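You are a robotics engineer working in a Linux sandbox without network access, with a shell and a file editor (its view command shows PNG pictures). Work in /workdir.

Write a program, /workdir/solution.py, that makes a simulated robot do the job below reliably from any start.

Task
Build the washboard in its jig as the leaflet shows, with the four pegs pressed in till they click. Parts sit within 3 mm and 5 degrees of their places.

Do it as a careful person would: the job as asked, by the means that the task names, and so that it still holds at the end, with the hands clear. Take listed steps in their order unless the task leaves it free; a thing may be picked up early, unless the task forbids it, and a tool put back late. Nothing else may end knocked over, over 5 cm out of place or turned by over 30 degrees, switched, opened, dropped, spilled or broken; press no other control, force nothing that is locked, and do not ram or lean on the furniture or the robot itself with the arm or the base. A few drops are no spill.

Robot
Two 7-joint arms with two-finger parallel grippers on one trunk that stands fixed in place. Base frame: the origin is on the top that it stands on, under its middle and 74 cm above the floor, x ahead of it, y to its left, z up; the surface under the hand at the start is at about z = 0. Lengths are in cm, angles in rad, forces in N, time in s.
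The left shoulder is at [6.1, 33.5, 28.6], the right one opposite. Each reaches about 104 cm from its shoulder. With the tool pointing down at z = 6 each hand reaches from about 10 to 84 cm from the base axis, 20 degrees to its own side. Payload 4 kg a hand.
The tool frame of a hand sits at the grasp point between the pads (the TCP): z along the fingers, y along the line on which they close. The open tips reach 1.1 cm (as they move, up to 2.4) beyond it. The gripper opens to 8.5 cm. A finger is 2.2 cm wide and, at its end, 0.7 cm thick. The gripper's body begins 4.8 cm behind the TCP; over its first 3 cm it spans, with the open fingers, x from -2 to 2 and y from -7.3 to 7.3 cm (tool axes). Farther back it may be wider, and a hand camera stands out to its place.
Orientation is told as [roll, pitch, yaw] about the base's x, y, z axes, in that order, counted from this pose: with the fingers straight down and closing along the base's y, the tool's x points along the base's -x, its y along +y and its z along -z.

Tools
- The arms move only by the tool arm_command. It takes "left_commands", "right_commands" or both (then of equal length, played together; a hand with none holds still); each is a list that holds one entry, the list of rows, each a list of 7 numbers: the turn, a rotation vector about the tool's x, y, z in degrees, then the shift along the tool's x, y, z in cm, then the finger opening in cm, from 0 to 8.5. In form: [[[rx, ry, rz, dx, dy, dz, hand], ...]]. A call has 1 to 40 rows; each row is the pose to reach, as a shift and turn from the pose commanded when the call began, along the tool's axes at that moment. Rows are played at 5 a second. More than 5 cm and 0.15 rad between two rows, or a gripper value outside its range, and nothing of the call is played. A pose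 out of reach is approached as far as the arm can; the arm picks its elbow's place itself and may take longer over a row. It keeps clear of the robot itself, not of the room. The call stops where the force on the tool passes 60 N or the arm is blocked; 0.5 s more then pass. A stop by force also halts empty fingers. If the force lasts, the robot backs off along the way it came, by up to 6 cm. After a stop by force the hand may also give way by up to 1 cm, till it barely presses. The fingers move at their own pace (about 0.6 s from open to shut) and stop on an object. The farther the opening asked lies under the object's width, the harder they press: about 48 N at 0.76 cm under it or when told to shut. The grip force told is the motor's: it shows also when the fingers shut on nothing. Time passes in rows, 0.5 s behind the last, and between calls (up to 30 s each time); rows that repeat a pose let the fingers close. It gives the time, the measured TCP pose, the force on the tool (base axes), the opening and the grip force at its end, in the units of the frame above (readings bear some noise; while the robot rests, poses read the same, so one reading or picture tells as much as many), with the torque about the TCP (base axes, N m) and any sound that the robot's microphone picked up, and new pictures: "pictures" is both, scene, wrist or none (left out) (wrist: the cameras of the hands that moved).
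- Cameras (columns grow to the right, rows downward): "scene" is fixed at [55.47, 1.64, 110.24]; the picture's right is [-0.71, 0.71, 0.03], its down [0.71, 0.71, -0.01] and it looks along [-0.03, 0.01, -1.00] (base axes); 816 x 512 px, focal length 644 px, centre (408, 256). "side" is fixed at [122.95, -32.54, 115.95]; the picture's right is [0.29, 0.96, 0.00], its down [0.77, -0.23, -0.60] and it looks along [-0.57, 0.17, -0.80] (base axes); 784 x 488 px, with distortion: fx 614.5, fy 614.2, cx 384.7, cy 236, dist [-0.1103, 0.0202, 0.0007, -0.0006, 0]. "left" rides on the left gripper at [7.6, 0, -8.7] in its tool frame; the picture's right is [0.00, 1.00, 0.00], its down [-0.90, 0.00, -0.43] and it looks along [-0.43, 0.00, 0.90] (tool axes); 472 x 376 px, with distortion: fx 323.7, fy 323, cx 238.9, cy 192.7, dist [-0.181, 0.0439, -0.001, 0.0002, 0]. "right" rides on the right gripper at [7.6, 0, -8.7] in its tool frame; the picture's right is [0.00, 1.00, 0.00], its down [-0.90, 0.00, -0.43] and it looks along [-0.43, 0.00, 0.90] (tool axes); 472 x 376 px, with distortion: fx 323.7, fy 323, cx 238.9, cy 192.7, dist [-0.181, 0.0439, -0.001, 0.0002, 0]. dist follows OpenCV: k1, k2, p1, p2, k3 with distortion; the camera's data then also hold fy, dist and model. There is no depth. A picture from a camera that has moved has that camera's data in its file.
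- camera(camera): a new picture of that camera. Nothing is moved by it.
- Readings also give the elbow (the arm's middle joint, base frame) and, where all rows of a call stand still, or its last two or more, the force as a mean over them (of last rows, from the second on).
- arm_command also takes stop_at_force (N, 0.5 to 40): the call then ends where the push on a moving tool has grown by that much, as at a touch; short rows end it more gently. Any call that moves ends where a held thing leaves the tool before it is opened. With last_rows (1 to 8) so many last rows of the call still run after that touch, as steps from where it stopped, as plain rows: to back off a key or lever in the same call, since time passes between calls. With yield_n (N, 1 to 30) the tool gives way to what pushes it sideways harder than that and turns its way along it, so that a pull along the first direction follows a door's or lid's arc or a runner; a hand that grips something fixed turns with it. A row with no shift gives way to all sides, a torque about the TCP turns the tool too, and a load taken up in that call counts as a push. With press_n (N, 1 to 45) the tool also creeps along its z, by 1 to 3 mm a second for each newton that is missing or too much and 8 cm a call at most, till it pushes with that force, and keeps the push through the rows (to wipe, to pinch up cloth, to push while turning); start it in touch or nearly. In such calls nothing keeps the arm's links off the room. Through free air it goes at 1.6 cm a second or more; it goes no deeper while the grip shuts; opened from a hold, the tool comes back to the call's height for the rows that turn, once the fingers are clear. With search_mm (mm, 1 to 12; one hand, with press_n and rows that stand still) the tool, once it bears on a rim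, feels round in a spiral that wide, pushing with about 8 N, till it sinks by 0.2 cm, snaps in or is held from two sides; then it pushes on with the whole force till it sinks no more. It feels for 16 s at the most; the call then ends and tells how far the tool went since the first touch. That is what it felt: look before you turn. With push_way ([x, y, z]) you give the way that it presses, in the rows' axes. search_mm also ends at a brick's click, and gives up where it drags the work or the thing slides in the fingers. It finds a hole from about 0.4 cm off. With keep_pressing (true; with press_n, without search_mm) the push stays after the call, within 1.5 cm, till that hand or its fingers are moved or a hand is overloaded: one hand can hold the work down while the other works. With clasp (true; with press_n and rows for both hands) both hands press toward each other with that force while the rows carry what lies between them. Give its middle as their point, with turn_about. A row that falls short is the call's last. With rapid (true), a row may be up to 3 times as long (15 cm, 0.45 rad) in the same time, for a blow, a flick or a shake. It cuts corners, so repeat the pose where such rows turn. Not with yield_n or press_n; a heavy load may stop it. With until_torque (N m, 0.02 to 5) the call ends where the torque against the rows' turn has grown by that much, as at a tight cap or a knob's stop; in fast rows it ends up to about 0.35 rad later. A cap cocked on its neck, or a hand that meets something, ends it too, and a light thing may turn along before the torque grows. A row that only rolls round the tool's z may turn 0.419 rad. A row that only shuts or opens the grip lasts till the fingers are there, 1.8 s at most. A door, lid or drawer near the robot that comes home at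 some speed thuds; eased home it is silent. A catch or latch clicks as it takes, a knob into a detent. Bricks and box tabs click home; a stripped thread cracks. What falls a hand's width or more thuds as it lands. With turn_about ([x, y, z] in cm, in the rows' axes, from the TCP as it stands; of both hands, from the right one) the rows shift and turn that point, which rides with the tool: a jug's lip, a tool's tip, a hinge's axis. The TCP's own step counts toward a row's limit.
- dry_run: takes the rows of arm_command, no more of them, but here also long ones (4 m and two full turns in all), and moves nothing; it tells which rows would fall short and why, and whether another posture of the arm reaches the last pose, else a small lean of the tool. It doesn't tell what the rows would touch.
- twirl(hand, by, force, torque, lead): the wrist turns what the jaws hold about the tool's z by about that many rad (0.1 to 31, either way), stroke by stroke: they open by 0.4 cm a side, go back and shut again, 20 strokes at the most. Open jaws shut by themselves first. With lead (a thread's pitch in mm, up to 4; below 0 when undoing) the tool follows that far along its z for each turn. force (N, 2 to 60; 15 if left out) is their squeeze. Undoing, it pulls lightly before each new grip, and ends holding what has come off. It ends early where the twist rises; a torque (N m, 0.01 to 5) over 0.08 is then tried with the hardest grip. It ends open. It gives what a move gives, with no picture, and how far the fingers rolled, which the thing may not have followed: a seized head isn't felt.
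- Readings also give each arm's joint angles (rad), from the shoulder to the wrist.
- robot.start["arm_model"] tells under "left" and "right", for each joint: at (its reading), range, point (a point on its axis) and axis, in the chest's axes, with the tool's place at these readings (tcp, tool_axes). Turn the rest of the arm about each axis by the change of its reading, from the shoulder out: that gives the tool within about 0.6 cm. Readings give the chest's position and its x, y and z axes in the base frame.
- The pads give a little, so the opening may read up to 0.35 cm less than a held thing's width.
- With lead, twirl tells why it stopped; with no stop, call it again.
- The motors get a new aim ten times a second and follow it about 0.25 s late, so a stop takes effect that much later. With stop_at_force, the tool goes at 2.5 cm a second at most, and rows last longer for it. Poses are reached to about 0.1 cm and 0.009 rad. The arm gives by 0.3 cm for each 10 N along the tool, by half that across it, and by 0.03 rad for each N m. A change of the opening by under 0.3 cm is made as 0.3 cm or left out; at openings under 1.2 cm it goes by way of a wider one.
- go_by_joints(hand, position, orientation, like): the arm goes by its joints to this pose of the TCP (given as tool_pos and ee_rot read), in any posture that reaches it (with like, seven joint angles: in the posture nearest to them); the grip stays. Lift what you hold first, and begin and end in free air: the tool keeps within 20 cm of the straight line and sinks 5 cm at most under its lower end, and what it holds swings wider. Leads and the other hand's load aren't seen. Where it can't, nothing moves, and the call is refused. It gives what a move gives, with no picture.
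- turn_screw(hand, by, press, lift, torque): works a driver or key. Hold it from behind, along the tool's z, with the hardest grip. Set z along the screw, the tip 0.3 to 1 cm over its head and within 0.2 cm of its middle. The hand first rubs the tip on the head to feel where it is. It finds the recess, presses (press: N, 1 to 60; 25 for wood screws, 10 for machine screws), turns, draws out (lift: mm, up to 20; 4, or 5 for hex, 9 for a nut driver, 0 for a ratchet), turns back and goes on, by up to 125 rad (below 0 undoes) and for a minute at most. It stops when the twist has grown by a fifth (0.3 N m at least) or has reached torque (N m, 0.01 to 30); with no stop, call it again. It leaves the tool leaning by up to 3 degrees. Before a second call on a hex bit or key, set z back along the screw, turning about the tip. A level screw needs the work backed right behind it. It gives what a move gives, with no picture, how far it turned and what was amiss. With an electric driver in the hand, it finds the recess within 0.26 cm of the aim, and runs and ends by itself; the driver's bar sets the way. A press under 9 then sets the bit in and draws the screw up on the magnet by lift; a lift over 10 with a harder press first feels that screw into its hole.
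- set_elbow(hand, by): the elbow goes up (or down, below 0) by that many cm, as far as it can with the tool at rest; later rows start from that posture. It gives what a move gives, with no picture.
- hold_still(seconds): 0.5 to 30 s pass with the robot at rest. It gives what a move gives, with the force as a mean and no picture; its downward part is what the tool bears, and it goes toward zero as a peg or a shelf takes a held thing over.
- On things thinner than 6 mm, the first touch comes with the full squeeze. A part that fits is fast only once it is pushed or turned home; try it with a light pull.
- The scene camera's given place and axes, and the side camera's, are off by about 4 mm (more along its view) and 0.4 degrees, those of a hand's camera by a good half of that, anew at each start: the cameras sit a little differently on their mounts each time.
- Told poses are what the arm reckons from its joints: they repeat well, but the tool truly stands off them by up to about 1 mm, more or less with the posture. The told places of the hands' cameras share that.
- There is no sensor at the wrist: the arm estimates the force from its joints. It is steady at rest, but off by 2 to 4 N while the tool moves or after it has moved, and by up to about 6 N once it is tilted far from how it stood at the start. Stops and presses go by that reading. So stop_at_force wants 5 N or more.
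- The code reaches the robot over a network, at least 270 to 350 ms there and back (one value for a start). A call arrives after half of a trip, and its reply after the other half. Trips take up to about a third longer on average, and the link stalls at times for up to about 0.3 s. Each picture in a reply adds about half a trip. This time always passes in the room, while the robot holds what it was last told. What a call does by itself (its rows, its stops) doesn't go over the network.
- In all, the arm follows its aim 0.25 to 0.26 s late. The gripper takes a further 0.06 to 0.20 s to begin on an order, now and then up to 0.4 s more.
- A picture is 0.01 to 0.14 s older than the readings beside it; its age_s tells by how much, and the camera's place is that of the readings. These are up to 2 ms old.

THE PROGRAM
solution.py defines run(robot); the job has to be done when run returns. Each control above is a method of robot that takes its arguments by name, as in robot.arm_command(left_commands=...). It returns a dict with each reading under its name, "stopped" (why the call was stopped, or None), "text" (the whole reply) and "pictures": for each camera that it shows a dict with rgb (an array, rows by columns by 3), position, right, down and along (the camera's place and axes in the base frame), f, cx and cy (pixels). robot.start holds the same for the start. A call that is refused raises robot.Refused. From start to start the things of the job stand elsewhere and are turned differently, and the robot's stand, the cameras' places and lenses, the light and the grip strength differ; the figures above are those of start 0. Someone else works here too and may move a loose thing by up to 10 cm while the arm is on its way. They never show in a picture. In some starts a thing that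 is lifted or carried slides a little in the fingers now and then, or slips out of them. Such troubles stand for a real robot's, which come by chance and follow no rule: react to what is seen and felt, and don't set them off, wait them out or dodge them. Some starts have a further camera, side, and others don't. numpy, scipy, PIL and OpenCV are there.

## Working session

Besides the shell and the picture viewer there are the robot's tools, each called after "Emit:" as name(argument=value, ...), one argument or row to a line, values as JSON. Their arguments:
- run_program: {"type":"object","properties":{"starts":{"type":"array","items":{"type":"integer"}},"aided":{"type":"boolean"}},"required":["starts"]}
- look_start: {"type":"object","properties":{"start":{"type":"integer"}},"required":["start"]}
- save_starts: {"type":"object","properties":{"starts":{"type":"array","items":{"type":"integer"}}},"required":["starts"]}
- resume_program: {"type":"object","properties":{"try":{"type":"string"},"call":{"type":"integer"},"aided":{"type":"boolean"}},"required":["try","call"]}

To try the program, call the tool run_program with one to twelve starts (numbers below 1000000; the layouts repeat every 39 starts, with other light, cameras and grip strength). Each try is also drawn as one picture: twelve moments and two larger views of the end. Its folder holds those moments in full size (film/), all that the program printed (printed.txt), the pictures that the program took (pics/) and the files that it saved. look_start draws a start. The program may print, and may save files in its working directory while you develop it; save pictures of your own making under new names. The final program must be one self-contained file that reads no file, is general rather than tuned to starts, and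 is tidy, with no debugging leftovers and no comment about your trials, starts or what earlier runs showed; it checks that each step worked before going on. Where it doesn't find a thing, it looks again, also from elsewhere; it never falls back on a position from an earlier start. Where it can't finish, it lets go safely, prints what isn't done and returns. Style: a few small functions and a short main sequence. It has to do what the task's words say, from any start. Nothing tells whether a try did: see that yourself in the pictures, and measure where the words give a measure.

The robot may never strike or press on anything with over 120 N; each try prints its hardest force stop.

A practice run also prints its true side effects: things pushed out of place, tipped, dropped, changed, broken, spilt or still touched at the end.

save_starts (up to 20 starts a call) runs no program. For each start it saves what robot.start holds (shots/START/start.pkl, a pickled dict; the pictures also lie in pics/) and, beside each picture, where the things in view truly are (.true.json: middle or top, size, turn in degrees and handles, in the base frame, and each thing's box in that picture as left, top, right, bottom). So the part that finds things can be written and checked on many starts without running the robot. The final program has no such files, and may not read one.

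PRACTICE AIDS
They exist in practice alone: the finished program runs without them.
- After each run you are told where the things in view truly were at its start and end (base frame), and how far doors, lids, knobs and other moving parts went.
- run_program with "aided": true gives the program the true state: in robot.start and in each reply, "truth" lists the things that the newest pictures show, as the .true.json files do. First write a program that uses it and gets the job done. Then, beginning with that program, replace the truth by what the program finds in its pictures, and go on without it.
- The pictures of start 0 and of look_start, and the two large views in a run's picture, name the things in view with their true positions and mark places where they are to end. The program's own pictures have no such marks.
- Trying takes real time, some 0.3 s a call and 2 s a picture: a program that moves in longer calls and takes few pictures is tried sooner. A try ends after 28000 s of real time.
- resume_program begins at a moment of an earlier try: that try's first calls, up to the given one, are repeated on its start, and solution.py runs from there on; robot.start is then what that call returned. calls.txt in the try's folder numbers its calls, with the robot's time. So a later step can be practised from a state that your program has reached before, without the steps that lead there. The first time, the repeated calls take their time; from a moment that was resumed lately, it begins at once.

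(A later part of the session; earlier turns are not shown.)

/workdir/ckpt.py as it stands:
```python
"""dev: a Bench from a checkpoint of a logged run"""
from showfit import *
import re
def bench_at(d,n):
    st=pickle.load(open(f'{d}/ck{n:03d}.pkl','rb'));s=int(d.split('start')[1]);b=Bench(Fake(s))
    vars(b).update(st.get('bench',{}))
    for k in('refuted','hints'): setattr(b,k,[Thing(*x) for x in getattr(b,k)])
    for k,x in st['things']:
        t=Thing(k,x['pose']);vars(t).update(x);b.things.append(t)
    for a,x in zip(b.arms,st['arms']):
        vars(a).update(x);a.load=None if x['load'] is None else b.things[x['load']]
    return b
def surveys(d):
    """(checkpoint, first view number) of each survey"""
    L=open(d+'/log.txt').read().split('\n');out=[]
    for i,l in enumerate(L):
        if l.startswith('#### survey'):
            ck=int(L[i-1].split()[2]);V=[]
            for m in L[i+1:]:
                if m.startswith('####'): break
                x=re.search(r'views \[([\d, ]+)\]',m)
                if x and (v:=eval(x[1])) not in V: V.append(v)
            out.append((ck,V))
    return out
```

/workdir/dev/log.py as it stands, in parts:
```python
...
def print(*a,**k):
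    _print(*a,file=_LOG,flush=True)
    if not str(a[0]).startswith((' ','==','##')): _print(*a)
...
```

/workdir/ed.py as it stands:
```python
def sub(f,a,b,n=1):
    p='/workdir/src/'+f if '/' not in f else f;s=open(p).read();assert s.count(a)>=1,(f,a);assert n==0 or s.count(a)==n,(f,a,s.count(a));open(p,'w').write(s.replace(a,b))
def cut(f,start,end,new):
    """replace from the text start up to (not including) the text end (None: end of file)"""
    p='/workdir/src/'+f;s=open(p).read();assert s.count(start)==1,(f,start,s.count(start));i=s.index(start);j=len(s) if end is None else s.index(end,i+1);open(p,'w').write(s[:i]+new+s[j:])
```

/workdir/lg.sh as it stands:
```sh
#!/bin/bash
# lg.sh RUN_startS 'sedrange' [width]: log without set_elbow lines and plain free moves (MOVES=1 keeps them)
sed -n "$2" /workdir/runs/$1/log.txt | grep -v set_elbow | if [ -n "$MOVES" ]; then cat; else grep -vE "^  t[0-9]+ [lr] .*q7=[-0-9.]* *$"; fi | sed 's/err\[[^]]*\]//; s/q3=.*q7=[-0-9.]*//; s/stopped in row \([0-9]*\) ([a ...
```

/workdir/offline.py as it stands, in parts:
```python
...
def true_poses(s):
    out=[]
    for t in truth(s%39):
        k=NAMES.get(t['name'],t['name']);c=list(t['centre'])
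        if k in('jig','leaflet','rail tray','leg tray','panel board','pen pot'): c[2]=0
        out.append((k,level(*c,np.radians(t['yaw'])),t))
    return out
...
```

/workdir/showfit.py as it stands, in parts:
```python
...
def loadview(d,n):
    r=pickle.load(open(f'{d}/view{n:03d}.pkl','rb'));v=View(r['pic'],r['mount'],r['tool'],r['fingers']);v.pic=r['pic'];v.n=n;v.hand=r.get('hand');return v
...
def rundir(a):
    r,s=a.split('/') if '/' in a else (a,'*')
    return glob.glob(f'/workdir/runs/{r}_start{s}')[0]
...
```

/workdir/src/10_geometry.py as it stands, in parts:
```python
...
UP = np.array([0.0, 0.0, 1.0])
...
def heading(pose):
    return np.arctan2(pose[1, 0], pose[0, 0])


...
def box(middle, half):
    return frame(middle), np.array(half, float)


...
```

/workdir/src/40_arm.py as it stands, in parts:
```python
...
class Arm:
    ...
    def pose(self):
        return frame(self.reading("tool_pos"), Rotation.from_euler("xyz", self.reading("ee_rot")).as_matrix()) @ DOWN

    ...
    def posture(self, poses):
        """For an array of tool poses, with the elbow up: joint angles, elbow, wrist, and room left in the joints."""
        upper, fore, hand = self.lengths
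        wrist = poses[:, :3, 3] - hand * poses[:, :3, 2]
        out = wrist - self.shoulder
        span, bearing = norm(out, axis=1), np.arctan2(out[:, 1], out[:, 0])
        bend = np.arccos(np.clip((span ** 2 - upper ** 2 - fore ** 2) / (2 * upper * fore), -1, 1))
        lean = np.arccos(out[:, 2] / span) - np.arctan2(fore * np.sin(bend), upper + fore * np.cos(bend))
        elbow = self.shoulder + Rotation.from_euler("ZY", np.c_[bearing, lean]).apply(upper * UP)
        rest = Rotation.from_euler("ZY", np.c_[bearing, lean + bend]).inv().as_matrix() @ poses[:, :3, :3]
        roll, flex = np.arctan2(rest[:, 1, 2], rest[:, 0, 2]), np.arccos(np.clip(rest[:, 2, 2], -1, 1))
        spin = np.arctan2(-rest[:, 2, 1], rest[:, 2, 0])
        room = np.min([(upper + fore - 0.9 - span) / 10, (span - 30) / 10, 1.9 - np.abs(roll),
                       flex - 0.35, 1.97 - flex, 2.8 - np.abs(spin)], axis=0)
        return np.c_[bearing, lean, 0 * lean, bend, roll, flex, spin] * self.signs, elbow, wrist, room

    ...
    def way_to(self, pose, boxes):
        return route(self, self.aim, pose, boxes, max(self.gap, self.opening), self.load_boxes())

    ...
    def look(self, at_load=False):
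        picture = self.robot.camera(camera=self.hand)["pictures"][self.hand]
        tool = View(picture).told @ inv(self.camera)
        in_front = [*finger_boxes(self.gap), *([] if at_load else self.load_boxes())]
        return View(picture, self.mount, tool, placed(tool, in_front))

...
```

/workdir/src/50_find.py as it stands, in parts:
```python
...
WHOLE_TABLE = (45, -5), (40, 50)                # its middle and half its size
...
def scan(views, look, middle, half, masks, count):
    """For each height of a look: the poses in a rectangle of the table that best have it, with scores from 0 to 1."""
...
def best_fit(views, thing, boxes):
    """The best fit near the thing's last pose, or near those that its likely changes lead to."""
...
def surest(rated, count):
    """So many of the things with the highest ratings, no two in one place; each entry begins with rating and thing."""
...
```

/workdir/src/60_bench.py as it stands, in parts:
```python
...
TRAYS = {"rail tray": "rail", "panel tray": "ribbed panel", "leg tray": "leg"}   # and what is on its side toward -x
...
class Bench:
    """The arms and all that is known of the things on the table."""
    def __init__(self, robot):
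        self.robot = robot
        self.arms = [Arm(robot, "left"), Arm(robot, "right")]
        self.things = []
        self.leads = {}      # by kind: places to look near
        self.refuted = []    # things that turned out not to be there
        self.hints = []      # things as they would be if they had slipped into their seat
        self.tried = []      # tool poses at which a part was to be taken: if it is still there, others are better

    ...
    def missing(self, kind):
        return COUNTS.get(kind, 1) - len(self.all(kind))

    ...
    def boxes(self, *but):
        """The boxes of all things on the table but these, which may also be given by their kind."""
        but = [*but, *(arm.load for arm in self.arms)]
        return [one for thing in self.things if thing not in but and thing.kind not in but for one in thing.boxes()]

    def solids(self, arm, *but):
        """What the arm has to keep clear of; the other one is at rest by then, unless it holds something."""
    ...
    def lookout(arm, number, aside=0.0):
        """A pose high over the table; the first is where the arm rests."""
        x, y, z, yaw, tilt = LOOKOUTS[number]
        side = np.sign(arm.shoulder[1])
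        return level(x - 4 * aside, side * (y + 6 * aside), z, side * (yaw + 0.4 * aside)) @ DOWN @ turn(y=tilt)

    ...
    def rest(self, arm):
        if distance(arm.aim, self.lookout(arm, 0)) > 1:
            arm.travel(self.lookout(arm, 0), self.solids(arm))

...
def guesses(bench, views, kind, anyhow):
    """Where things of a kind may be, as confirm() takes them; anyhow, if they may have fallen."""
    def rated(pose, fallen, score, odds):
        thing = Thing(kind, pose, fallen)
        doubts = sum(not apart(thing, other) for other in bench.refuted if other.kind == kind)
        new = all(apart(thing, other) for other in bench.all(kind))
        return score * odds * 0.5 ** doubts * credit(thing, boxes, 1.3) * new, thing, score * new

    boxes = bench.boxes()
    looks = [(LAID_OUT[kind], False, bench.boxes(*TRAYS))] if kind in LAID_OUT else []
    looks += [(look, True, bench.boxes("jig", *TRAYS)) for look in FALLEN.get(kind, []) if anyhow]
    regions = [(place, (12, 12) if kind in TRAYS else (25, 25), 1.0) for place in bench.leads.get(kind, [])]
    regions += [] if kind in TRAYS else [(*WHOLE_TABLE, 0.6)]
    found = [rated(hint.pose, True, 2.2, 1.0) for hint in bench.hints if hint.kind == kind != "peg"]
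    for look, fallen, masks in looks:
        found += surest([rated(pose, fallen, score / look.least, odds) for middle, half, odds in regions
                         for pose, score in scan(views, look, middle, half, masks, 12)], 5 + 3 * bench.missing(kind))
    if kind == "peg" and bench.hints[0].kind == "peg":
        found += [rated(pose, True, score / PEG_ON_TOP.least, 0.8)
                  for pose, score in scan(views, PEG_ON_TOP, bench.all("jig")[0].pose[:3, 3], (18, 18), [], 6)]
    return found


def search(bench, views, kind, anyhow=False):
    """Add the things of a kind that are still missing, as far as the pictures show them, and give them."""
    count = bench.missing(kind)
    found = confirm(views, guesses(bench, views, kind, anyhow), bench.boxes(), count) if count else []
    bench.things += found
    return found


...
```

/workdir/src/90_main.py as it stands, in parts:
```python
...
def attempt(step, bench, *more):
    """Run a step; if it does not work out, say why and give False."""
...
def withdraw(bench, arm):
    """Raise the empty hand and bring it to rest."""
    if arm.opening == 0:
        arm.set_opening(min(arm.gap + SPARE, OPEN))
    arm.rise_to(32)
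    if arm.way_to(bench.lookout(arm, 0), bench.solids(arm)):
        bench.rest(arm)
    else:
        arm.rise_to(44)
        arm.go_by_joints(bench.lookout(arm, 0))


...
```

```bash
cd /workdir && cat > t_92.py <<'E'
from ckpt import *
d=rundir('030/92');b=bench_at(d,37)
V=[loadview(d,n) for n in range(1,11)]
b.things=[t for t in b.things if t.kind not in('ribbed panel',*TRAYS)]
for v in V:
    v.pose=v.told@b.arms[v.hand=='right'].mount
G=guesses(b,V,'ribbed panel',False)
for r,t,s in G:
    p,sup=best_fit(V,t,b.boxes());print('%.2f %.2f'%(r,s),t.pose[:3,3],np.degrees(heading(t.pose)).round(),'->',p[:3,3],'%.2f'%sup)
print([ (k,p[:3,3]) for k,p,t in true_poses(92) if 'panel' in k])
cv2.imwrite('v/a.png',np.vstack([np.hstack([bgr(v.pic['rgb']) for v in V[k:k+3]]) for k in (0,3)]))
E
OMP_NUM_THREADS=1 python3 t_92.py
```

```text
2.66 2.66 [ 5.44 29.92  7.3 ] 0.0 -> [ 2.98 29.21  7.26] 0.44
2.57 2.57 [0.78 3.25 7.3 ] 25.0 -> [-0.13  1.52  7.32] 0.44
2.55 2.55 [2.44 3.92 7.3 ] 25.0 -> [1.3  1.76 7.28] 0.48
2.54 2.54 [ 9.44 30.92  7.3 ] 20.0 -> [ 9.27 30.48  7.3 ] 0.29
2.45 2.45 [12.44 32.58  7.3 ] -45.0 -> [14.96 33.73  7.28] 0.27
2.41 2.41 [ 0.11 31.25  7.3 ] 150.0 -> [ 0.1  29.87  7.28] 0.52
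2.39 2.39 [5.78 5.25 7.3 ] 25.0 -> [5.99 5.54 7.28] 0.35
2.36 2.36 [10.44 33.92  7.3 ] 140.0 -> [ 9.05 34.97  7.3 ] 0.35
[('ribbed panel', array([17.7, 16.3,  7.3]))]
```

View /workdir/v/a.png

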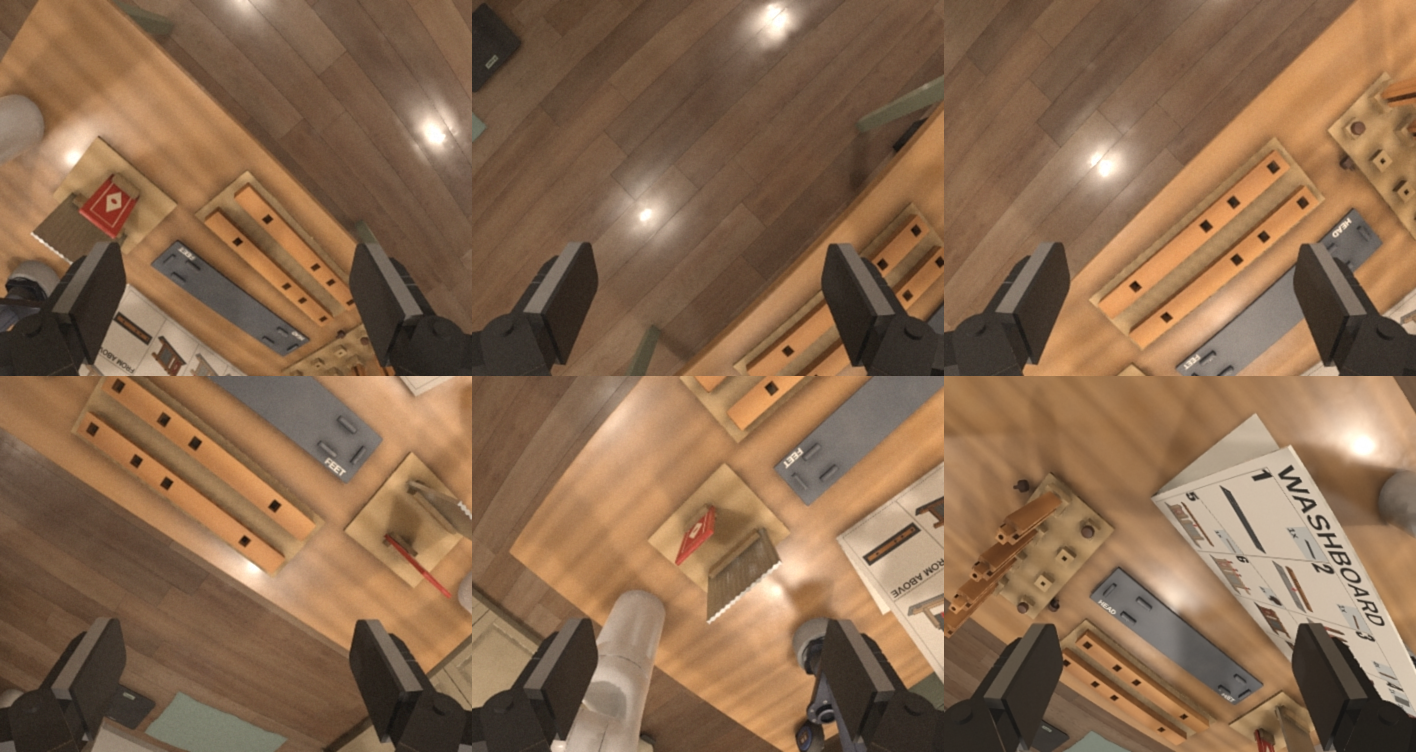

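```bash
cd /workdir && grep -n "put_in ribbed" runs/030_start92/log.txt; n=$(grep -n "put_in ribbed" runs/030_start92/log.txt | head -1 | cut -d: -f1); sed -n "$n,$((n+32))p" runs/030_start92/log.txt | cut -c1-330; cat v/pn2.txt; cat t_stock.py
```

```text
293:#### put_in ribbed panel
#### put_in ribbed panel
  t488 r n18 [41.93 -35.98 39.99 | lean 0.1 -0.1 yaw 89.7] err[-0.02 0.07 0.01|0.1 -0.1 0.3] F[-0.3, 0.6, 0.4] T[-0.05, 0.07, 0.15] gap 8.52/0 q3=0.4 q7=-1.4  
  t489 set_elbow right q3=0.40 [41.95, -35.97, 39.99] [10.69, -32.39, 70.4] None right hand out of reach, approached as far as the arm can: row 1
  t491 l n8 [32.88 33.85 40.06 | lean 0.2 -0.1 yaw -141.5] err[0.04 0.07 -0.04|-0.0 0.3 0.5] F[-0.8, -0.7, -1.9] T[0.17, -0.3, 0.05] gap 8.52/0 q3=0.2 q7=-0.7  
  t494 l n8 [22.22 31.54 40.03 | lean -0.1 -0.1 yaw 160.3] err[-0.00 -0.05 -0.01|-0.1 0.2 0.2] F[-0.8, 0.6, -0.7] T[-0.11, -0.27, 0.13] gap 8.52/0 q3=0.2 q7=0.1  
  t496 l n8 [11.64 29.15 40.04 | lean 0.1 -0.1 yaw 101.9] err[-0.04 -0.04 -0.02|0.2 -0.1 0.3] F[-0.1, -1.4, -1.3] T[0.05, -0.23, 0.0] gap 8.52/0 q3=0.1 q7=0.6  
  t498 l n8 [1.09 26.80 40.03 | lean 0.1 -0.2 yaw 43.7] err[-0.11 0.01 -0.01|0.1 -0.2 0.1] F[0.6, 0.9, -1.5] T[-0.15, -0.02, 0.06] gap 8.52/0 q3=-0.2 q7=1.0  
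  t502 l n12 [-6.86 25.03 29.28 | lean -0.0 0.1 yaw 0.1] err[-0.07 0.11 -0.02|0.0 0.1 -0.1] F[-1.0, -1.2, -0.2] T[0.12, -0.33, 0.03] gap 8.52/0 q3=-0.6 q7=1.2  
  t504 set_elbow left q3=-0.27 [-6.84, 25.02, 29.27] [14.82, 46.72, 67.41] None left hand out of reach, approached as far as the arm can: row 1
  t506 l n5 [-6.82 29.95 29.27 | lean -0.1 0.1 yaw 0.0] err[-0.11 0.03 -0.01|0.1 0.1 -0.0] F[-1.0, 1.3, -0.4] T[-0.34, -0.32, 0.1] gap 8.52/0 q3=-0.4 q7=0.7  
  t508 l n5 [-6.95 34.95 29.28 | lean -0.1 0.1 yaw 0.0] err[0.02 0.03 -0.02|0.1 0.1 -0.0] F[-0.8, -1.7, 0.1] T[0.23, -0.37, 0.09] gap 8.52/0 q3=-0.5 q7=0.6  
    fit#61 ribbed panel BEST views [91, 92, 93] sup 0.23 -> [1.32 30.26 7.31 | -1.9 -9.0 160.2] delta [-1.06 -0.71 0.02 | -6.7 0.1 -3.5]
the ribbed panel is not where it was
  t513 l n2 [-6.91 34.98 31.99 | lean -0.1 0.2 yaw 0.0] err[-0.03 0.05 0.01|0.1 0.1 -0.0] F[0.6, -1.3, 0.5] T[-0.02, -0.06, 0.1] gap 8.52/0 q3=-0.5 q7=0.6  
  t516 l n16 [9.33 35.25 40.03 | lean -0.2 -0.0 yaw -29.7] err[7.44 -10.78 -0.03|0.1 -0.1 -24.3] F[-0.9, -1.0, -0.3] T[0.03, -0.23, 0.0] gap 8.52/0 q3=-0.1 q7=0.6  left hand out of reach, approached as far as the arm can: row 11 (row 11: joint 6 at its end (1 is at the shoulder); short by 0.9 cm and 0.035 rad)
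  t517 l n3 [2.72 35.14 40.01 | lean 0.3 -0.4 yaw -18.1] err[0.12 -0.05 -0.01|-0.4 -0.3 0.1] F[-3.2, 0.3, -1.0] T[-0.07, -0.71, -0.07] gap 8.52/0 q3=-0.1 q7=0.7  
the left arm was stopped on its way: out of reach
== checkpoint 286 ['rail']
#### survey
  t519 l n13 [9.36 35.26 39.97 | lean 0.2 0.0 yaw -30.3] err[6.57 -21.89 0.03|-0.1 0.2 -41.7] F[-1.2, -0.1, 0.3] T[-0.16, -0.51, -0.07] gap 8.52/0 q3=-0.1 q7=0.6  left hand out of reach, approached as far as the arm can: row 4 (row 4: joint 6 at its end (1 is at the shoulder); short by 0.8 cm and 0.017 rad)
  t521 l n3 [2.81 35.19 40.01 | lean -0.1 -0.2 yaw -17.9] err[0.05 0.03 -0.01|-0.0 -0.3 -0.1] F[0.6, -0.9, -0.8] T[0.11, -0.04, 0.11] gap 8.52/0 q3=-0.1 q7=0.6  
the left arm was stopped on its way: out of reach
  t522 l n1 [2.85 35.20 40.01 | lean 0.0 0.1 yaw -18.0] err[0.02 0.05 -0.01|-0.0 0.1 -0.0] F[0.9, -1.5, -0.5] T[0.21, -0.03, 0.1] gap 8.52/0 q3=-0.1 q7=0.6  
  t524 l n13 [9.28 35.30 40.06 | lean -0.1 -0.1 yaw -29.6] err[6.64 -21.96 -0.06|-0.1 -0.1 -42.3] F[-1.5, -0.8, -1.3] T[-0.07, -0.33, 0.16] gap 8.52/0 q3=-0.1 q7=0.6  left hand out of reach, approached as far as the arm can: row 4 (row 4: joint 6 at its end (1 is at the shoulder); short by 0.9 cm and 0.035 rad)
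  t525 l n3 [2.76 35.18 39.92 | lean -0.1 -0.1 yaw -18.4] err[0.09 0.00 0.08|0.1 -0.1 0.4] F[0.0, -0.1, -2.7] T[-0.12, -0.11, 0.34] gap 8.52/0 q3=-0.1 q7=0.7  
the left arm was stopped on its way: out of reach
== checkpoint 291 ['rail']
#### survey
  t527 l n13 [9.41 35.30 39.93 | lean -0.1 0.1 yaw -30.3] err[6.60 -21.83 0.07|0.2 -0.1 -41.7] F[0.0, 0.2, -1.5] T[-0.19, -0.2, 0.02] gap 8.52/0 q3=-0.1 q7=0.6  left hand out of reach, approached as far as the arm can: row 4 (row 4: joint 6 at its end (1 is at the shoulder); short by 0.8 cm and 0.017 rad)
  t528 l n3 [2.83 35.17 40.02 | lean 0.3 0.0 yaw -18.0] err[0.03 0.02 -0.02|-0.3 0.1 0.0] F[-1.2, 0.1, -0.3] T[-0.02, -0.22, 0.11] gap 8.52/0 q3=-0.1 q7=0.7  
the left arm was stopped on its way: out of reach
  t530 l n1 [2.85 35.10 40.01 | lean 0.3 0.0 yaw -18.0] err[-0.02 -0.04 -0.01|-0.3 0.1 0.0] F[-1.1, 0.2, -1.9] T[-0.01, -0.29, 0.14] gap 8.52/0 q3=-0.1 q7=0.7  
  t531 l n13 [9.29 35.23 39.98 | lean 0.0 0.3 yaw -29.9] err[6.57 -21.97 0.02|0.2 0.2 -42.1] F[-1.3, 0.3, -1.6] T[-0.15, -0.37, 0.16] gap 8.52/0 q3=-0.0 q7=0.7  left hand out of reach, approached as far as the arm can: row 4 (row 4: joint 6 at its end (1 is at the shoulder); short by 0.9 cm and 0.035 rad)
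from offline import *
from multiprocessing import Pool
def job(d):
    s=int(d.split('start')[1]);r=Fake(s);t0=time.time()
    if os.path.exists(d+'/start.pkl'): r.start=pickle.load(open(d+'/start.pkl','rb'))
    b=Bench(r)
    for a in b.arms: calibrate(a,[],[])
    V=survey_views(d,mounts={a.hand:a.mount for a in b.arms});n=[0]
    def sv(aside=0):
        n[0]+=1;return [[v for v in V if v.hand==a.hand] for a in b.arms]
    b.survey=sv;b.take_stock();T=true_poses(s);out=[]
    for t in b.things:
        tp=[p for k,p,_ in T if k==t.kind]
        if not tp: out.append(t.kind[:4]+' ?');continue
        p=min(tp,key=lambda p:distance(p,t.pose));e=distance(p,t.pose);m=2 if t.kind in('rail','leg tray',*BOARDS) else 1
        y=np.degrees(wrap(m*(heading(p)-heading(t.pose)))/m)
        out.append('%s %.1f/%.0f%s'%(t.kind[:4],e,y,'!!!' if e>.7 or abs(y)>5 else ''))
    return '%d n%d missing%s %.0fs | '%(s,n[0],b.missing(),time.time()-t0)+' '.join(o for o in out if '!' in o or '?' in o or len(sys.argv)>2)
with Pool(2) as P:
    for o in P.imap(job,sorted(glob.glob('runs/%s*'%sys.argv[1]))): print(o)
```

View /workdir/start0/pics/000_side.png

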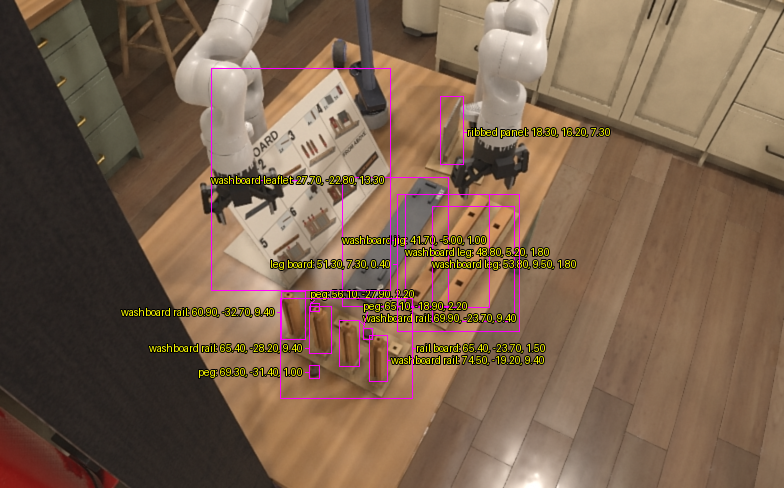

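```bash
cd /workdir && python3 - <<'E'
from ed import *
sub('60_bench.py','''        self.things = []
''','''        self.bases = [box((*place[:2], 15), (5.5, 5.5, 15)) for place in (0 * UP, *(arm.shoulder for arm in self.arms))]
        self.things = []
''')
sub('60_bench.py','''    regions = [(place, (12, 12) if kind in TRAYS else (25, 25), 1.0) for place in bench.leads.get(kind, [])]
    regions += [] if kind in TRAYS else [(*WHOLE_TABLE, 0.6)]
''','')
sub('60_bench.py','''        found += surest([rated(pose, fallen, score / look.least, odds) for middle, half, odds in regions
                         for pose, score in scan(views, look, middle, half, masks, 12)], 5 + 3 * bench.missing(kind))
''','''        regions = [(place, (25, 25) if fallen else (12, 12), 1.0) for place in bench.leads.get(kind, [])]
        regions += [] if kind in TRAYS else [(*WHOLE_TABLE, 0.6)]
        found += surest([rated(pose, fallen, score / look.least, odds) for middle, half, odds in regions
                         for pose, score in scan(views, look, middle, half, masks + bench.bases, 12)],
                        5 + 3 * bench.missing(kind))
''')
sub('40_arm.py','''        room = np.min([(upper + fore - 0.9 - span) / 10, (span - 30) / 10, 1.9 - np.abs(roll),
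                       flex - 0.35, 1.97 - flex, 2.8 - np.abs(spin)], axis=0)''','''        room = np.min([(upper + fore - 0.9 - span) / 10, (span - 30) / 10, (norm(out[:, :2], axis=1) - 12) / 10,
                       1.9 - np.abs(roll), flex - 0.35, 1.97 - flex, 2.8 - np.abs(spin)], axis=0)''')
sub('90_main.py','''    if arm.way_to(bench.lookout(arm, 0), bench.solids(arm)):
        bench.rest(arm)
    else:
''','''    if not attempt(Bench.rest, bench, arm):
''')
E
OMP_NUM_THREADS=1 python3 t_92.py; n=$(grep -n "put_in head" runs/030_start107/log.txt | head -1 | cut -d: -f1); ./lg.sh 030_start107 "$n,$((n+95))p" 190 | head -48; cat v/pn2.txt
```

```text
2.09 2.09 [17.11 15.92  7.3 ] 135.0 -> [17.61 16.13  7.36] 0.89
1.87 3.12 [ 21.67 -41.67   7.3 ] 170.0 -> [ 20.22 -39.56   7.32] 0.32
1.81 3.02 [ 19.   -41.33   7.3 ] 170.0 -> [ 19.48 -39.73   7.31] 0.35
1.71 1.71 [20.11 12.92  7.3 ] 150.0 -> [17.59 16.14  7.34] 0.87
1.59 1.59 [16.78 11.92  7.3 ] -150.0 -> [17.78 10.55  7.31] 0.33
1.46 1.46 [14.78 10.92  7.3 ] -155.0 -> [16.16 10.41  7.27] 0.36
1.43 1.43 [25.44 22.25  7.3 ] 0.0 -> [25.21 21.12  7.3 ] 0.29
1.41 1.41 [27.11 20.58  7.3 ] 135.0 -> [25.76 19.76  7.29] 0.45
[('ribbed panel', array([17.7, 16.3,  7.3]))]
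#### put_in head board
 fit#51 head board BEST sup 0.60 -> [23.60 22.51 7.29 | 0.8 2.3 132.3] delta [-0.10 -0.03 0.01 | 0.1 0.0 0.3]
 PICK head board right slant 0 w1.8 [23.60 22.51 7.29 | 0.8 2.3 132.3] [23.73 22.65 12.72 | lean -1.4 1.3 yaw 132.4]
 fit#52 head board sup 0.80 -> [23.61 22.51 7.29 | 0.8 2.3 132.4] delta [0.01 -0.01 -0.00 | 0.0 0.0 0.1]
 t407 r n18 [23.76 22.68 12.77 | lean -1.4 1.2 yaw 132.4] F[0.0, -1.6, 1.7] gap 1.81/0 {sf10} 
 fit#53 head board INHAND sup 1.00 -> [23.65 22.53 7.30 | 1.5 2.5 132.4] delta [-0.03 -0.00 0.01 | 0.4 -0.2 0.1]
 t411 r n8 [23.75 22.69 16.75 | lean -1.3 1.2 yaw 132.4] F[0.2, -2.4, -0.2] gap 0.59/35 {sf30} 
 fit#54 head board INHAND sup 0.93 -> [23.69 22.60 11.35 | 1.4 1.9 132.4] delta [-0.02 0.00 0.03 | -0.2 -0.1 0.0]
 fit#55 rail sup 0.81 -> [52.52 -15.47 9.50 | -0.0 -0.0 134.7] delta [0.01 0.01 0.00 | 0.0 -0.0 -0.2]
 fit#56 rail sup 0.89 -> [47.44 -10.38 9.50 | -0.0 -0.0 134.8] delta [0.02 -0.01 0.00 | -0.0 0.0 -0.1]
 fit#57 head board INHAND sup 0.87 -> [52.73 -9.84 27.37 | -0.1 -0.5 135.1] delta [-0.05 0.00 -0.01 | -0.1 0.1 -0.0]
 fit#58 head board INHAND sup 0.90 -> [50.03 -12.84 26.74 | -0.3 -0.4 135.2] delta [0.04 0.00 -0.09 | -0.1 0.1 0.1]
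 settled miss [ 0. -0.01 -0.06 -0. -0.01 -0.03] feet [ 52.51 -15.47 18.09 47.44 -10.39 18.12]
 t438 r n29 [49.94 -12.86 27.30 | lean 0.1 0.1 yaw 134.8] F[-0.7, -2.2, 1.6] gap 0.59/34 {sf8} 
 fit#59 head board INHAND sup 0.99 -> [50.28 -13.16 21.60 | -3.5 1.8 135.4] delta [-0.16 0.05 -0.19 | 0.4 3.5 0.5]
 LOWER head board to 12.40 True heights [12.37 11.95]
 t449 r n42 [49.96 -12.81 15.41 | lean -0.2 -0.0 yaw 134.8] F[-3.1, -2.6, 12.2] gap 0.59/34 {sf18} 
 LOWER head board to 0.00 False heights [0.5 0.05]
 t455 r n24 [50.04 -12.79 15.39 | lean 0.0 0.0 yaw 134.9] F[-3.3, -2.0, 16.3] gap 0.59/34 {'press_n': 18 
 EASE head board False heights [0.47 0.04]
 settled miss [ 0.01 -0.02 -0.07 0. -0.02 -0.06] feet [ 52.52 -15.48 18.08 47.45 -10.4 18.09]
 t466 r n28 [50.05 -12.77 30.12 | lean 2.6 2.3 yaw 134.3] F[-1.1, -0.8, -0.1] gap 0.59/34 {sf8} TOUCH 8
 fit#60 head board INHAND sup 0.97 -> [50.22 -12.92 24.54 | -0.3 0.1 134.9] delta [-0.07 -0.00 0.10 | -0.0 0.6 0.1]
 LOWER head board to 12.40 False heights [15.08 15.02]
 fit#61 rail sup 0.78 -> [52.49 -15.45 9.50 | -0.0 -0.0 132.9] delta [0.03 0.00 0.00 | -0.0 -0.0 -1.8]
 fit#62 rail sup 0.89 -> [47.40 -10.40 9.50 | -0.0 -0.0 137.0] delta [0.02 0.04 0.00 | -0.0 -0.0 2.3]
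 fit#63 head board INHAND sup 0.87 -> [52.79 -9.99 27.36 | -0.4 -0.1 134.8] delta [-0.01 0.01 -0.01 | 0.1 0.2 -0.0]
 fit#64 head board INHAND sup 1.00 -> [50.06 -12.92 26.95 | -0.0 -0.3 135.4] delta [-0.03 0.00 0.03 | -0.0 0.1 -0.0]
 settled miss [ 0. 0.01 0. -0.01 0. -0.01] feet [ 52.49 -15.44 18.15 47.39 -10.39 18.14]
 t491 r n29 [49.92 -12.73 30.11 | lean 3.7 2.7 yaw 134.7] F[-1.0, -0.3, 1.2] gap 0.59/35 {sf8} TOUCH 7
 fit#65 head board INHAND sup 0.88 -> [50.09 -12.83 24.55 | 0.2 -0.8 135.4] delta [0.00 -0.00 0.00 | -0.1 -0.0 0.0]
 LOWER head board to 12.40 False heights [15.05 15.07]
 settled miss [-0.03 -0.01 0.02 -0.04 -0.02 -0. ] feet [ 52.39 -15.53 18.17 47.43 -10.34 18.15]
 t503 r n29 [49.88 -12.72 30.13 | lean 3.3 2.9 yaw 133.0] F[-1.8, -0.9, 1.8] gap 0.59/34 {sf8} TOUCH 7
 fit#66 head board INHAND sup 0.99 -> [49.96 -12.74 24.48 | 0.8 -0.5 133.8] delta [0.08 0.00 -0.06 | 0.0 -0.5 0.1]
 LOWER head board to 12.40 False heights [14.98 15.05]
 settled miss [-0.04 -0. 0.01 -0.02 0.02 -0.02] feet [ 52.52 -15.38 18.16 47.31 -10.45 18.13]
 t516 r n29 [49.89 -12.72 30.13 | lean 2.8 2.6 yaw 135.8] F[-1.9, -1.5, 1.0] gap 0.59/34 {sf8} TOUCH 8
 fit#67 head board INHAND sup 0.99 -> [50.14 -12.90 24.56 | -0.7 0.2 136.6] delta [-0.11 0.00 0.08 | 0.0 0.7 0.0]
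 LOWER head board to 12.40 False heights [15.14 15.05]
 settled miss [ 0. 0.03 0.02 -0.01 0.02 0.01] feet [ 52.4 -15.44 18.17 47.29 -10.4 18.16]
 t526 r n29 [49.78 -12.70 30.11 | lean 3.6 3.0 yaw 134.7] F[-1.6, -0.2, -0.2] gap 0.59/34 {sf8} TOUCH 8
 fit#68 head board INHAND sup 0.82 -> [49.93 -12.79 24.54 | 0.7 -0.7 135.4] delta [0.03 0.00 -0.01 | 0.0 -0.3 0.0]
 LOWER head board to 12.40 False heights [15.04 15.09]
 settled miss [-0.02 0.01 0. -0. 0.02 -0.03] feet [ 52.45 -15.54 18.15 47.37 -10.47 18.12]
```

```bash
cd /workdir && for d in runs/028_* runs/029_* runs/030_*; do grep -B2 -A3 -E "LOWER (head|ribbed).*to 12.40" $d/log.txt | python3 -c "
import sys,re
L=sys.stdin.read().split('\n');o=[]
for i,l in enumerate(L):
    if 'to 12.40' in l:
        dl=re.search(r'delta \[(.*)\]',L[i-1]);h=re.search(r'(True|False) heights (.*)',l);n=[m for m in L[i+1:i+4] if 'to 0.00' in m]
        a=dl[1].split('|')[1].split()[1] if dl else '?'
        o.append('%s piv %s %s%s'%(l.split()[1][0],a,h[1][0],'>'+re.sub(r' +',' ',n[0].split('0.00')[1].replace('heights','')) if n else h[2]))
print('$d'[5:],' ; '.join(o[:4]))
"; done; cat v/pn2.txt
```

```text
028_start40 h piv 0.5 T> True [0.07 0.03] ; r piv 0.1 T> True [0.19 0.08]
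028_start41 h piv 1.8 T> True [0.3 0.06] ; r piv 0.1 T> True [0.2 0.12]
028_start42 h piv -0.2 T> True [0.11 0.12] ; r piv -0.1 T> True [0.13 0.13]
028_start43 h piv 0.1 T> True [0.11 0.12] ; r piv -0.1 T> True [0.15 0.11]
028_start45 h piv 0.3 T> True [0.16 0.16] ; r piv 0.2 T> True [0.16 0.13]
028_start48 h piv 1.7 T> True [ 0.14 -0.07] ; r piv -0.0 T> True [0.12 0.08]
028_start49 h piv 2.1 T> True [ 0.24 -0.01] ; r piv 0.1 T> True [0.13 0.13]
028_start51 h piv 0.3 T> True [0.21 0.14] ; r piv 0.2 T> True [0.17 0.09]
028_start52 h piv 1.3 T> True [0.26 0.13] ; r piv 0.1 T> True [0.14 0.08]
028_start56 h piv 0.2 T> True [0.15 0.16] ; r piv 0.0 T> True [0.23 0.08]
028_start59 h piv 0.2 T> True [0.17 0.15] ; r piv 0.2 T> True [0.14 0.12]
028_start70 h piv 0.4 T> True [0.13 0.12] ; r piv 0.2 T> True [0.17 0.09]
029_start13 h piv 0.3 T> True [0.11 0.11] ; r piv -0.6 T> True [0.19 0.26]
029_start15 h piv 0.1 T> True [0.02 0.02] ; r piv 0.1 T> True [0.17 0.08]
029_start18 h piv 0.5 T> True [ 0.06 -0. ] ; r piv 0.1 T> True [0.09 0.05]
029_start19 h piv 0.1 T> True [0.14 0.16]
029_start2 h piv 0.4 T> True [0.28 0.23] ; r piv 0.1 T> True [0.19 0.25]
029_start20 h piv 0.2 T> True [0.01 0.02] ; r piv 0.2 T> True [0.14 0.08]
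029_start3 h piv 0.4 T> True [0.14 0.16] ; r piv 0.1 T> True [0.13 0.12]
029_start35 h piv 0.3 T> True [0.14 0.15] ; r piv 0.1 T> True [0.15 0.04]
029_start4 h piv 0.6 T> True [0.14 0.18] ; r piv 0.0 T> True [0.09 0.06]
029_start7 h piv 0.3 T> True [0.22 0.18]
029_start8 
029_start9 h piv -0.0 T> True [-0.03 -0.04]
030_start100 h piv 0.5 T> True [0.25 0.19] ; r piv 0.0 T> True [0.18 0.15]
030_start101 h piv 0.1 T> True [0.13 0.11] ; r piv 0.1 T> True [0.11 0.11]
030_start102 h piv -0.1 T> True [0.11 0.13] ; r piv 0.1 T> True [0.14 0.13]
030_start103 h piv 0.4 T> True [0.12 0.08] ; r piv -0.1 T> True [0.05 0.04]
030_start104 h piv 0.2 T> True [0.14 0.15] ; r piv 0.1 T> True [0.14 0.07]
030_start105 h piv 0.2 T> True [-0.05 -0.05] ; r piv 0.0 T> True [0.07 0.09]
030_start106 h piv 0.0 T> True [0.1 0.1] ; r piv 0.1 T> True [0.16 0.11]
030_start107 h piv 3.5 T> False [0.5 0.05] ; h piv 0.6 F[15.08 15.02] ; h piv -0.0 F[15.05 15.07] ; h piv -0.5 F[14.98 15.05]
030_start108 h piv 0.5 T> True [0.18 0.17] ; r piv -0.3 T> True [0.16 0.16]
030_start92 h piv 0.0 T> True [0.11 0.1 ]
030_start94 h piv 0.3 T> True [0.16 0.16] ; r piv 0.1 T> True [0.18 0.13]
030_start99 h piv 0.0 T> True [0.1 0.1] ; r piv 0.1 T> True [0.13 0.11]
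```

```bash
cd /workdir && grep -nE "^[a-z]" runs/030_start107/log.txt; n=$(grep -n "did not come up" runs/030_start107/log.txt | head -1 | cut -d: -f1); ./lg.sh 030_start107 "$((n-20)),$((n))p" 190;  n=$(grep -n "fingers met" runs/030_start107/log.txt | head -1 | cut -d: -f1); ./lg.sh 030_start107 "$((n-14)),$((n))p" 190; cat v/pn2.txt
```

```text
499:the head board does not go into its place
591:the head board has turned in the hand
669:the fingers met something beside the head board
671:the right arm has no free way
813:the ribbed panel did not come up with the hand
1074:the peg slipped out of the hand
1342:the washboard is built
 fit#153 head board sup 0.69 -> [49.95 -12.90 9.45 | 0.1 -0.0 134.9] delta [-0.00 -0.07 -0.00 | 0.0 -0.1 -0.1]
== checkpoint 709 ['head board']
#### put_in ribbed panel
 fit#154 ribbed panel BEST sup 0.97 -> [17.70 17.06 7.34 | 0.2 -0.0 -48.3] delta [0.11 -0.04 -0.01 | 0.1 -0.0 0.0]
 PICK ribbed panel right slant 0 w1.8 [17.70 17.06 7.34 | 0.2 -0.0 -48.3] [17.69 17.05 12.77 | lean 0.2 -0.1 yaw -48.3]
 fit#155 ribbed panel sup 0.96 -> [17.70 17.06 7.34 | 0.2 -0.0 -48.2] delta [0.00 -0.01 -0.00 | 0.0 0.0 0.1]
 t1262 r n18 [17.76 17.06 12.75 | lean 0.1 -0.1 yaw -48.4] F[0.6, -1.1, 0.4] gap 1.81/0 {sf10} 
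 fit#156 ribbed panel INHAND sup 0.98 -> [17.73 17.08 7.34 | 0.0 0.1 -48.1] delta [0.01 0.00 0.00 | 0.0 0.0 -0.0]
 t1267 r n9 [17.72 17.03 16.78 | lean 0.2 -0.1 yaw -48.1] F[0.1, -1.4, -3.8] gap 0.59/35 {sf30} 
 fit#157 ribbed panel INHAND sup 0.83 -> [17.49 17.28 9.47 | -0.0 0.0 -48.1] delta [-0.33 0.00 -1.80 | -0.1 -0.1 0.1]
 t1270 r n14 [17.76 17.06 14.60 | lean 0.2 -0.1 yaw -48.1] F[-0.7, -1.3, 3.1] gap 0.59/35 {sf8} TOUCH 10
the ribbed panel did not come up with the hand
 fit#124 head board INHAND sup 0.71 -> [24.73 30.23 1.07 | 52.5 97.9 90.0] delta [0.03 0.02 -0.01 | 0.2 0.5 0.1]
 t968 l n8 [25.22 30.55 6.40 | lean -19.4 29.5 yaw -146.2] F[1.0, -2.2, -1.4] gap 5.88/36 {sf30} 
 fit#125 head board INHAND sup 0.70 -> [24.72 30.24 5.10 | 52.4 98.1 89.9] delta [0.01 0.00 0.01 | 0.1 -0.1 0.1]
 fit#126 head board INHAND sup 0.74 -> [58.12 0.12 20.07 | 0.2 0.1 0.1] delta [-0.00 -0.00 0.00 | -0.0 0.0 -0.1]
 fit#127 head board sup 0.69 -> [58.09 -0.02 20.07 | 0.2 0.1 0.4] delta [-0.03 -0.14 0.00 | -0.0 -0.0 0.4]
 t994 r n19 [57.52 -0.49 27.62 | lean 0.8 -0.1 yaw -179.6] F[0.3, -1.2, 0.3] gap 1.81/0 {sf10} TOUCH 16
the fingers met something beside the head board
```

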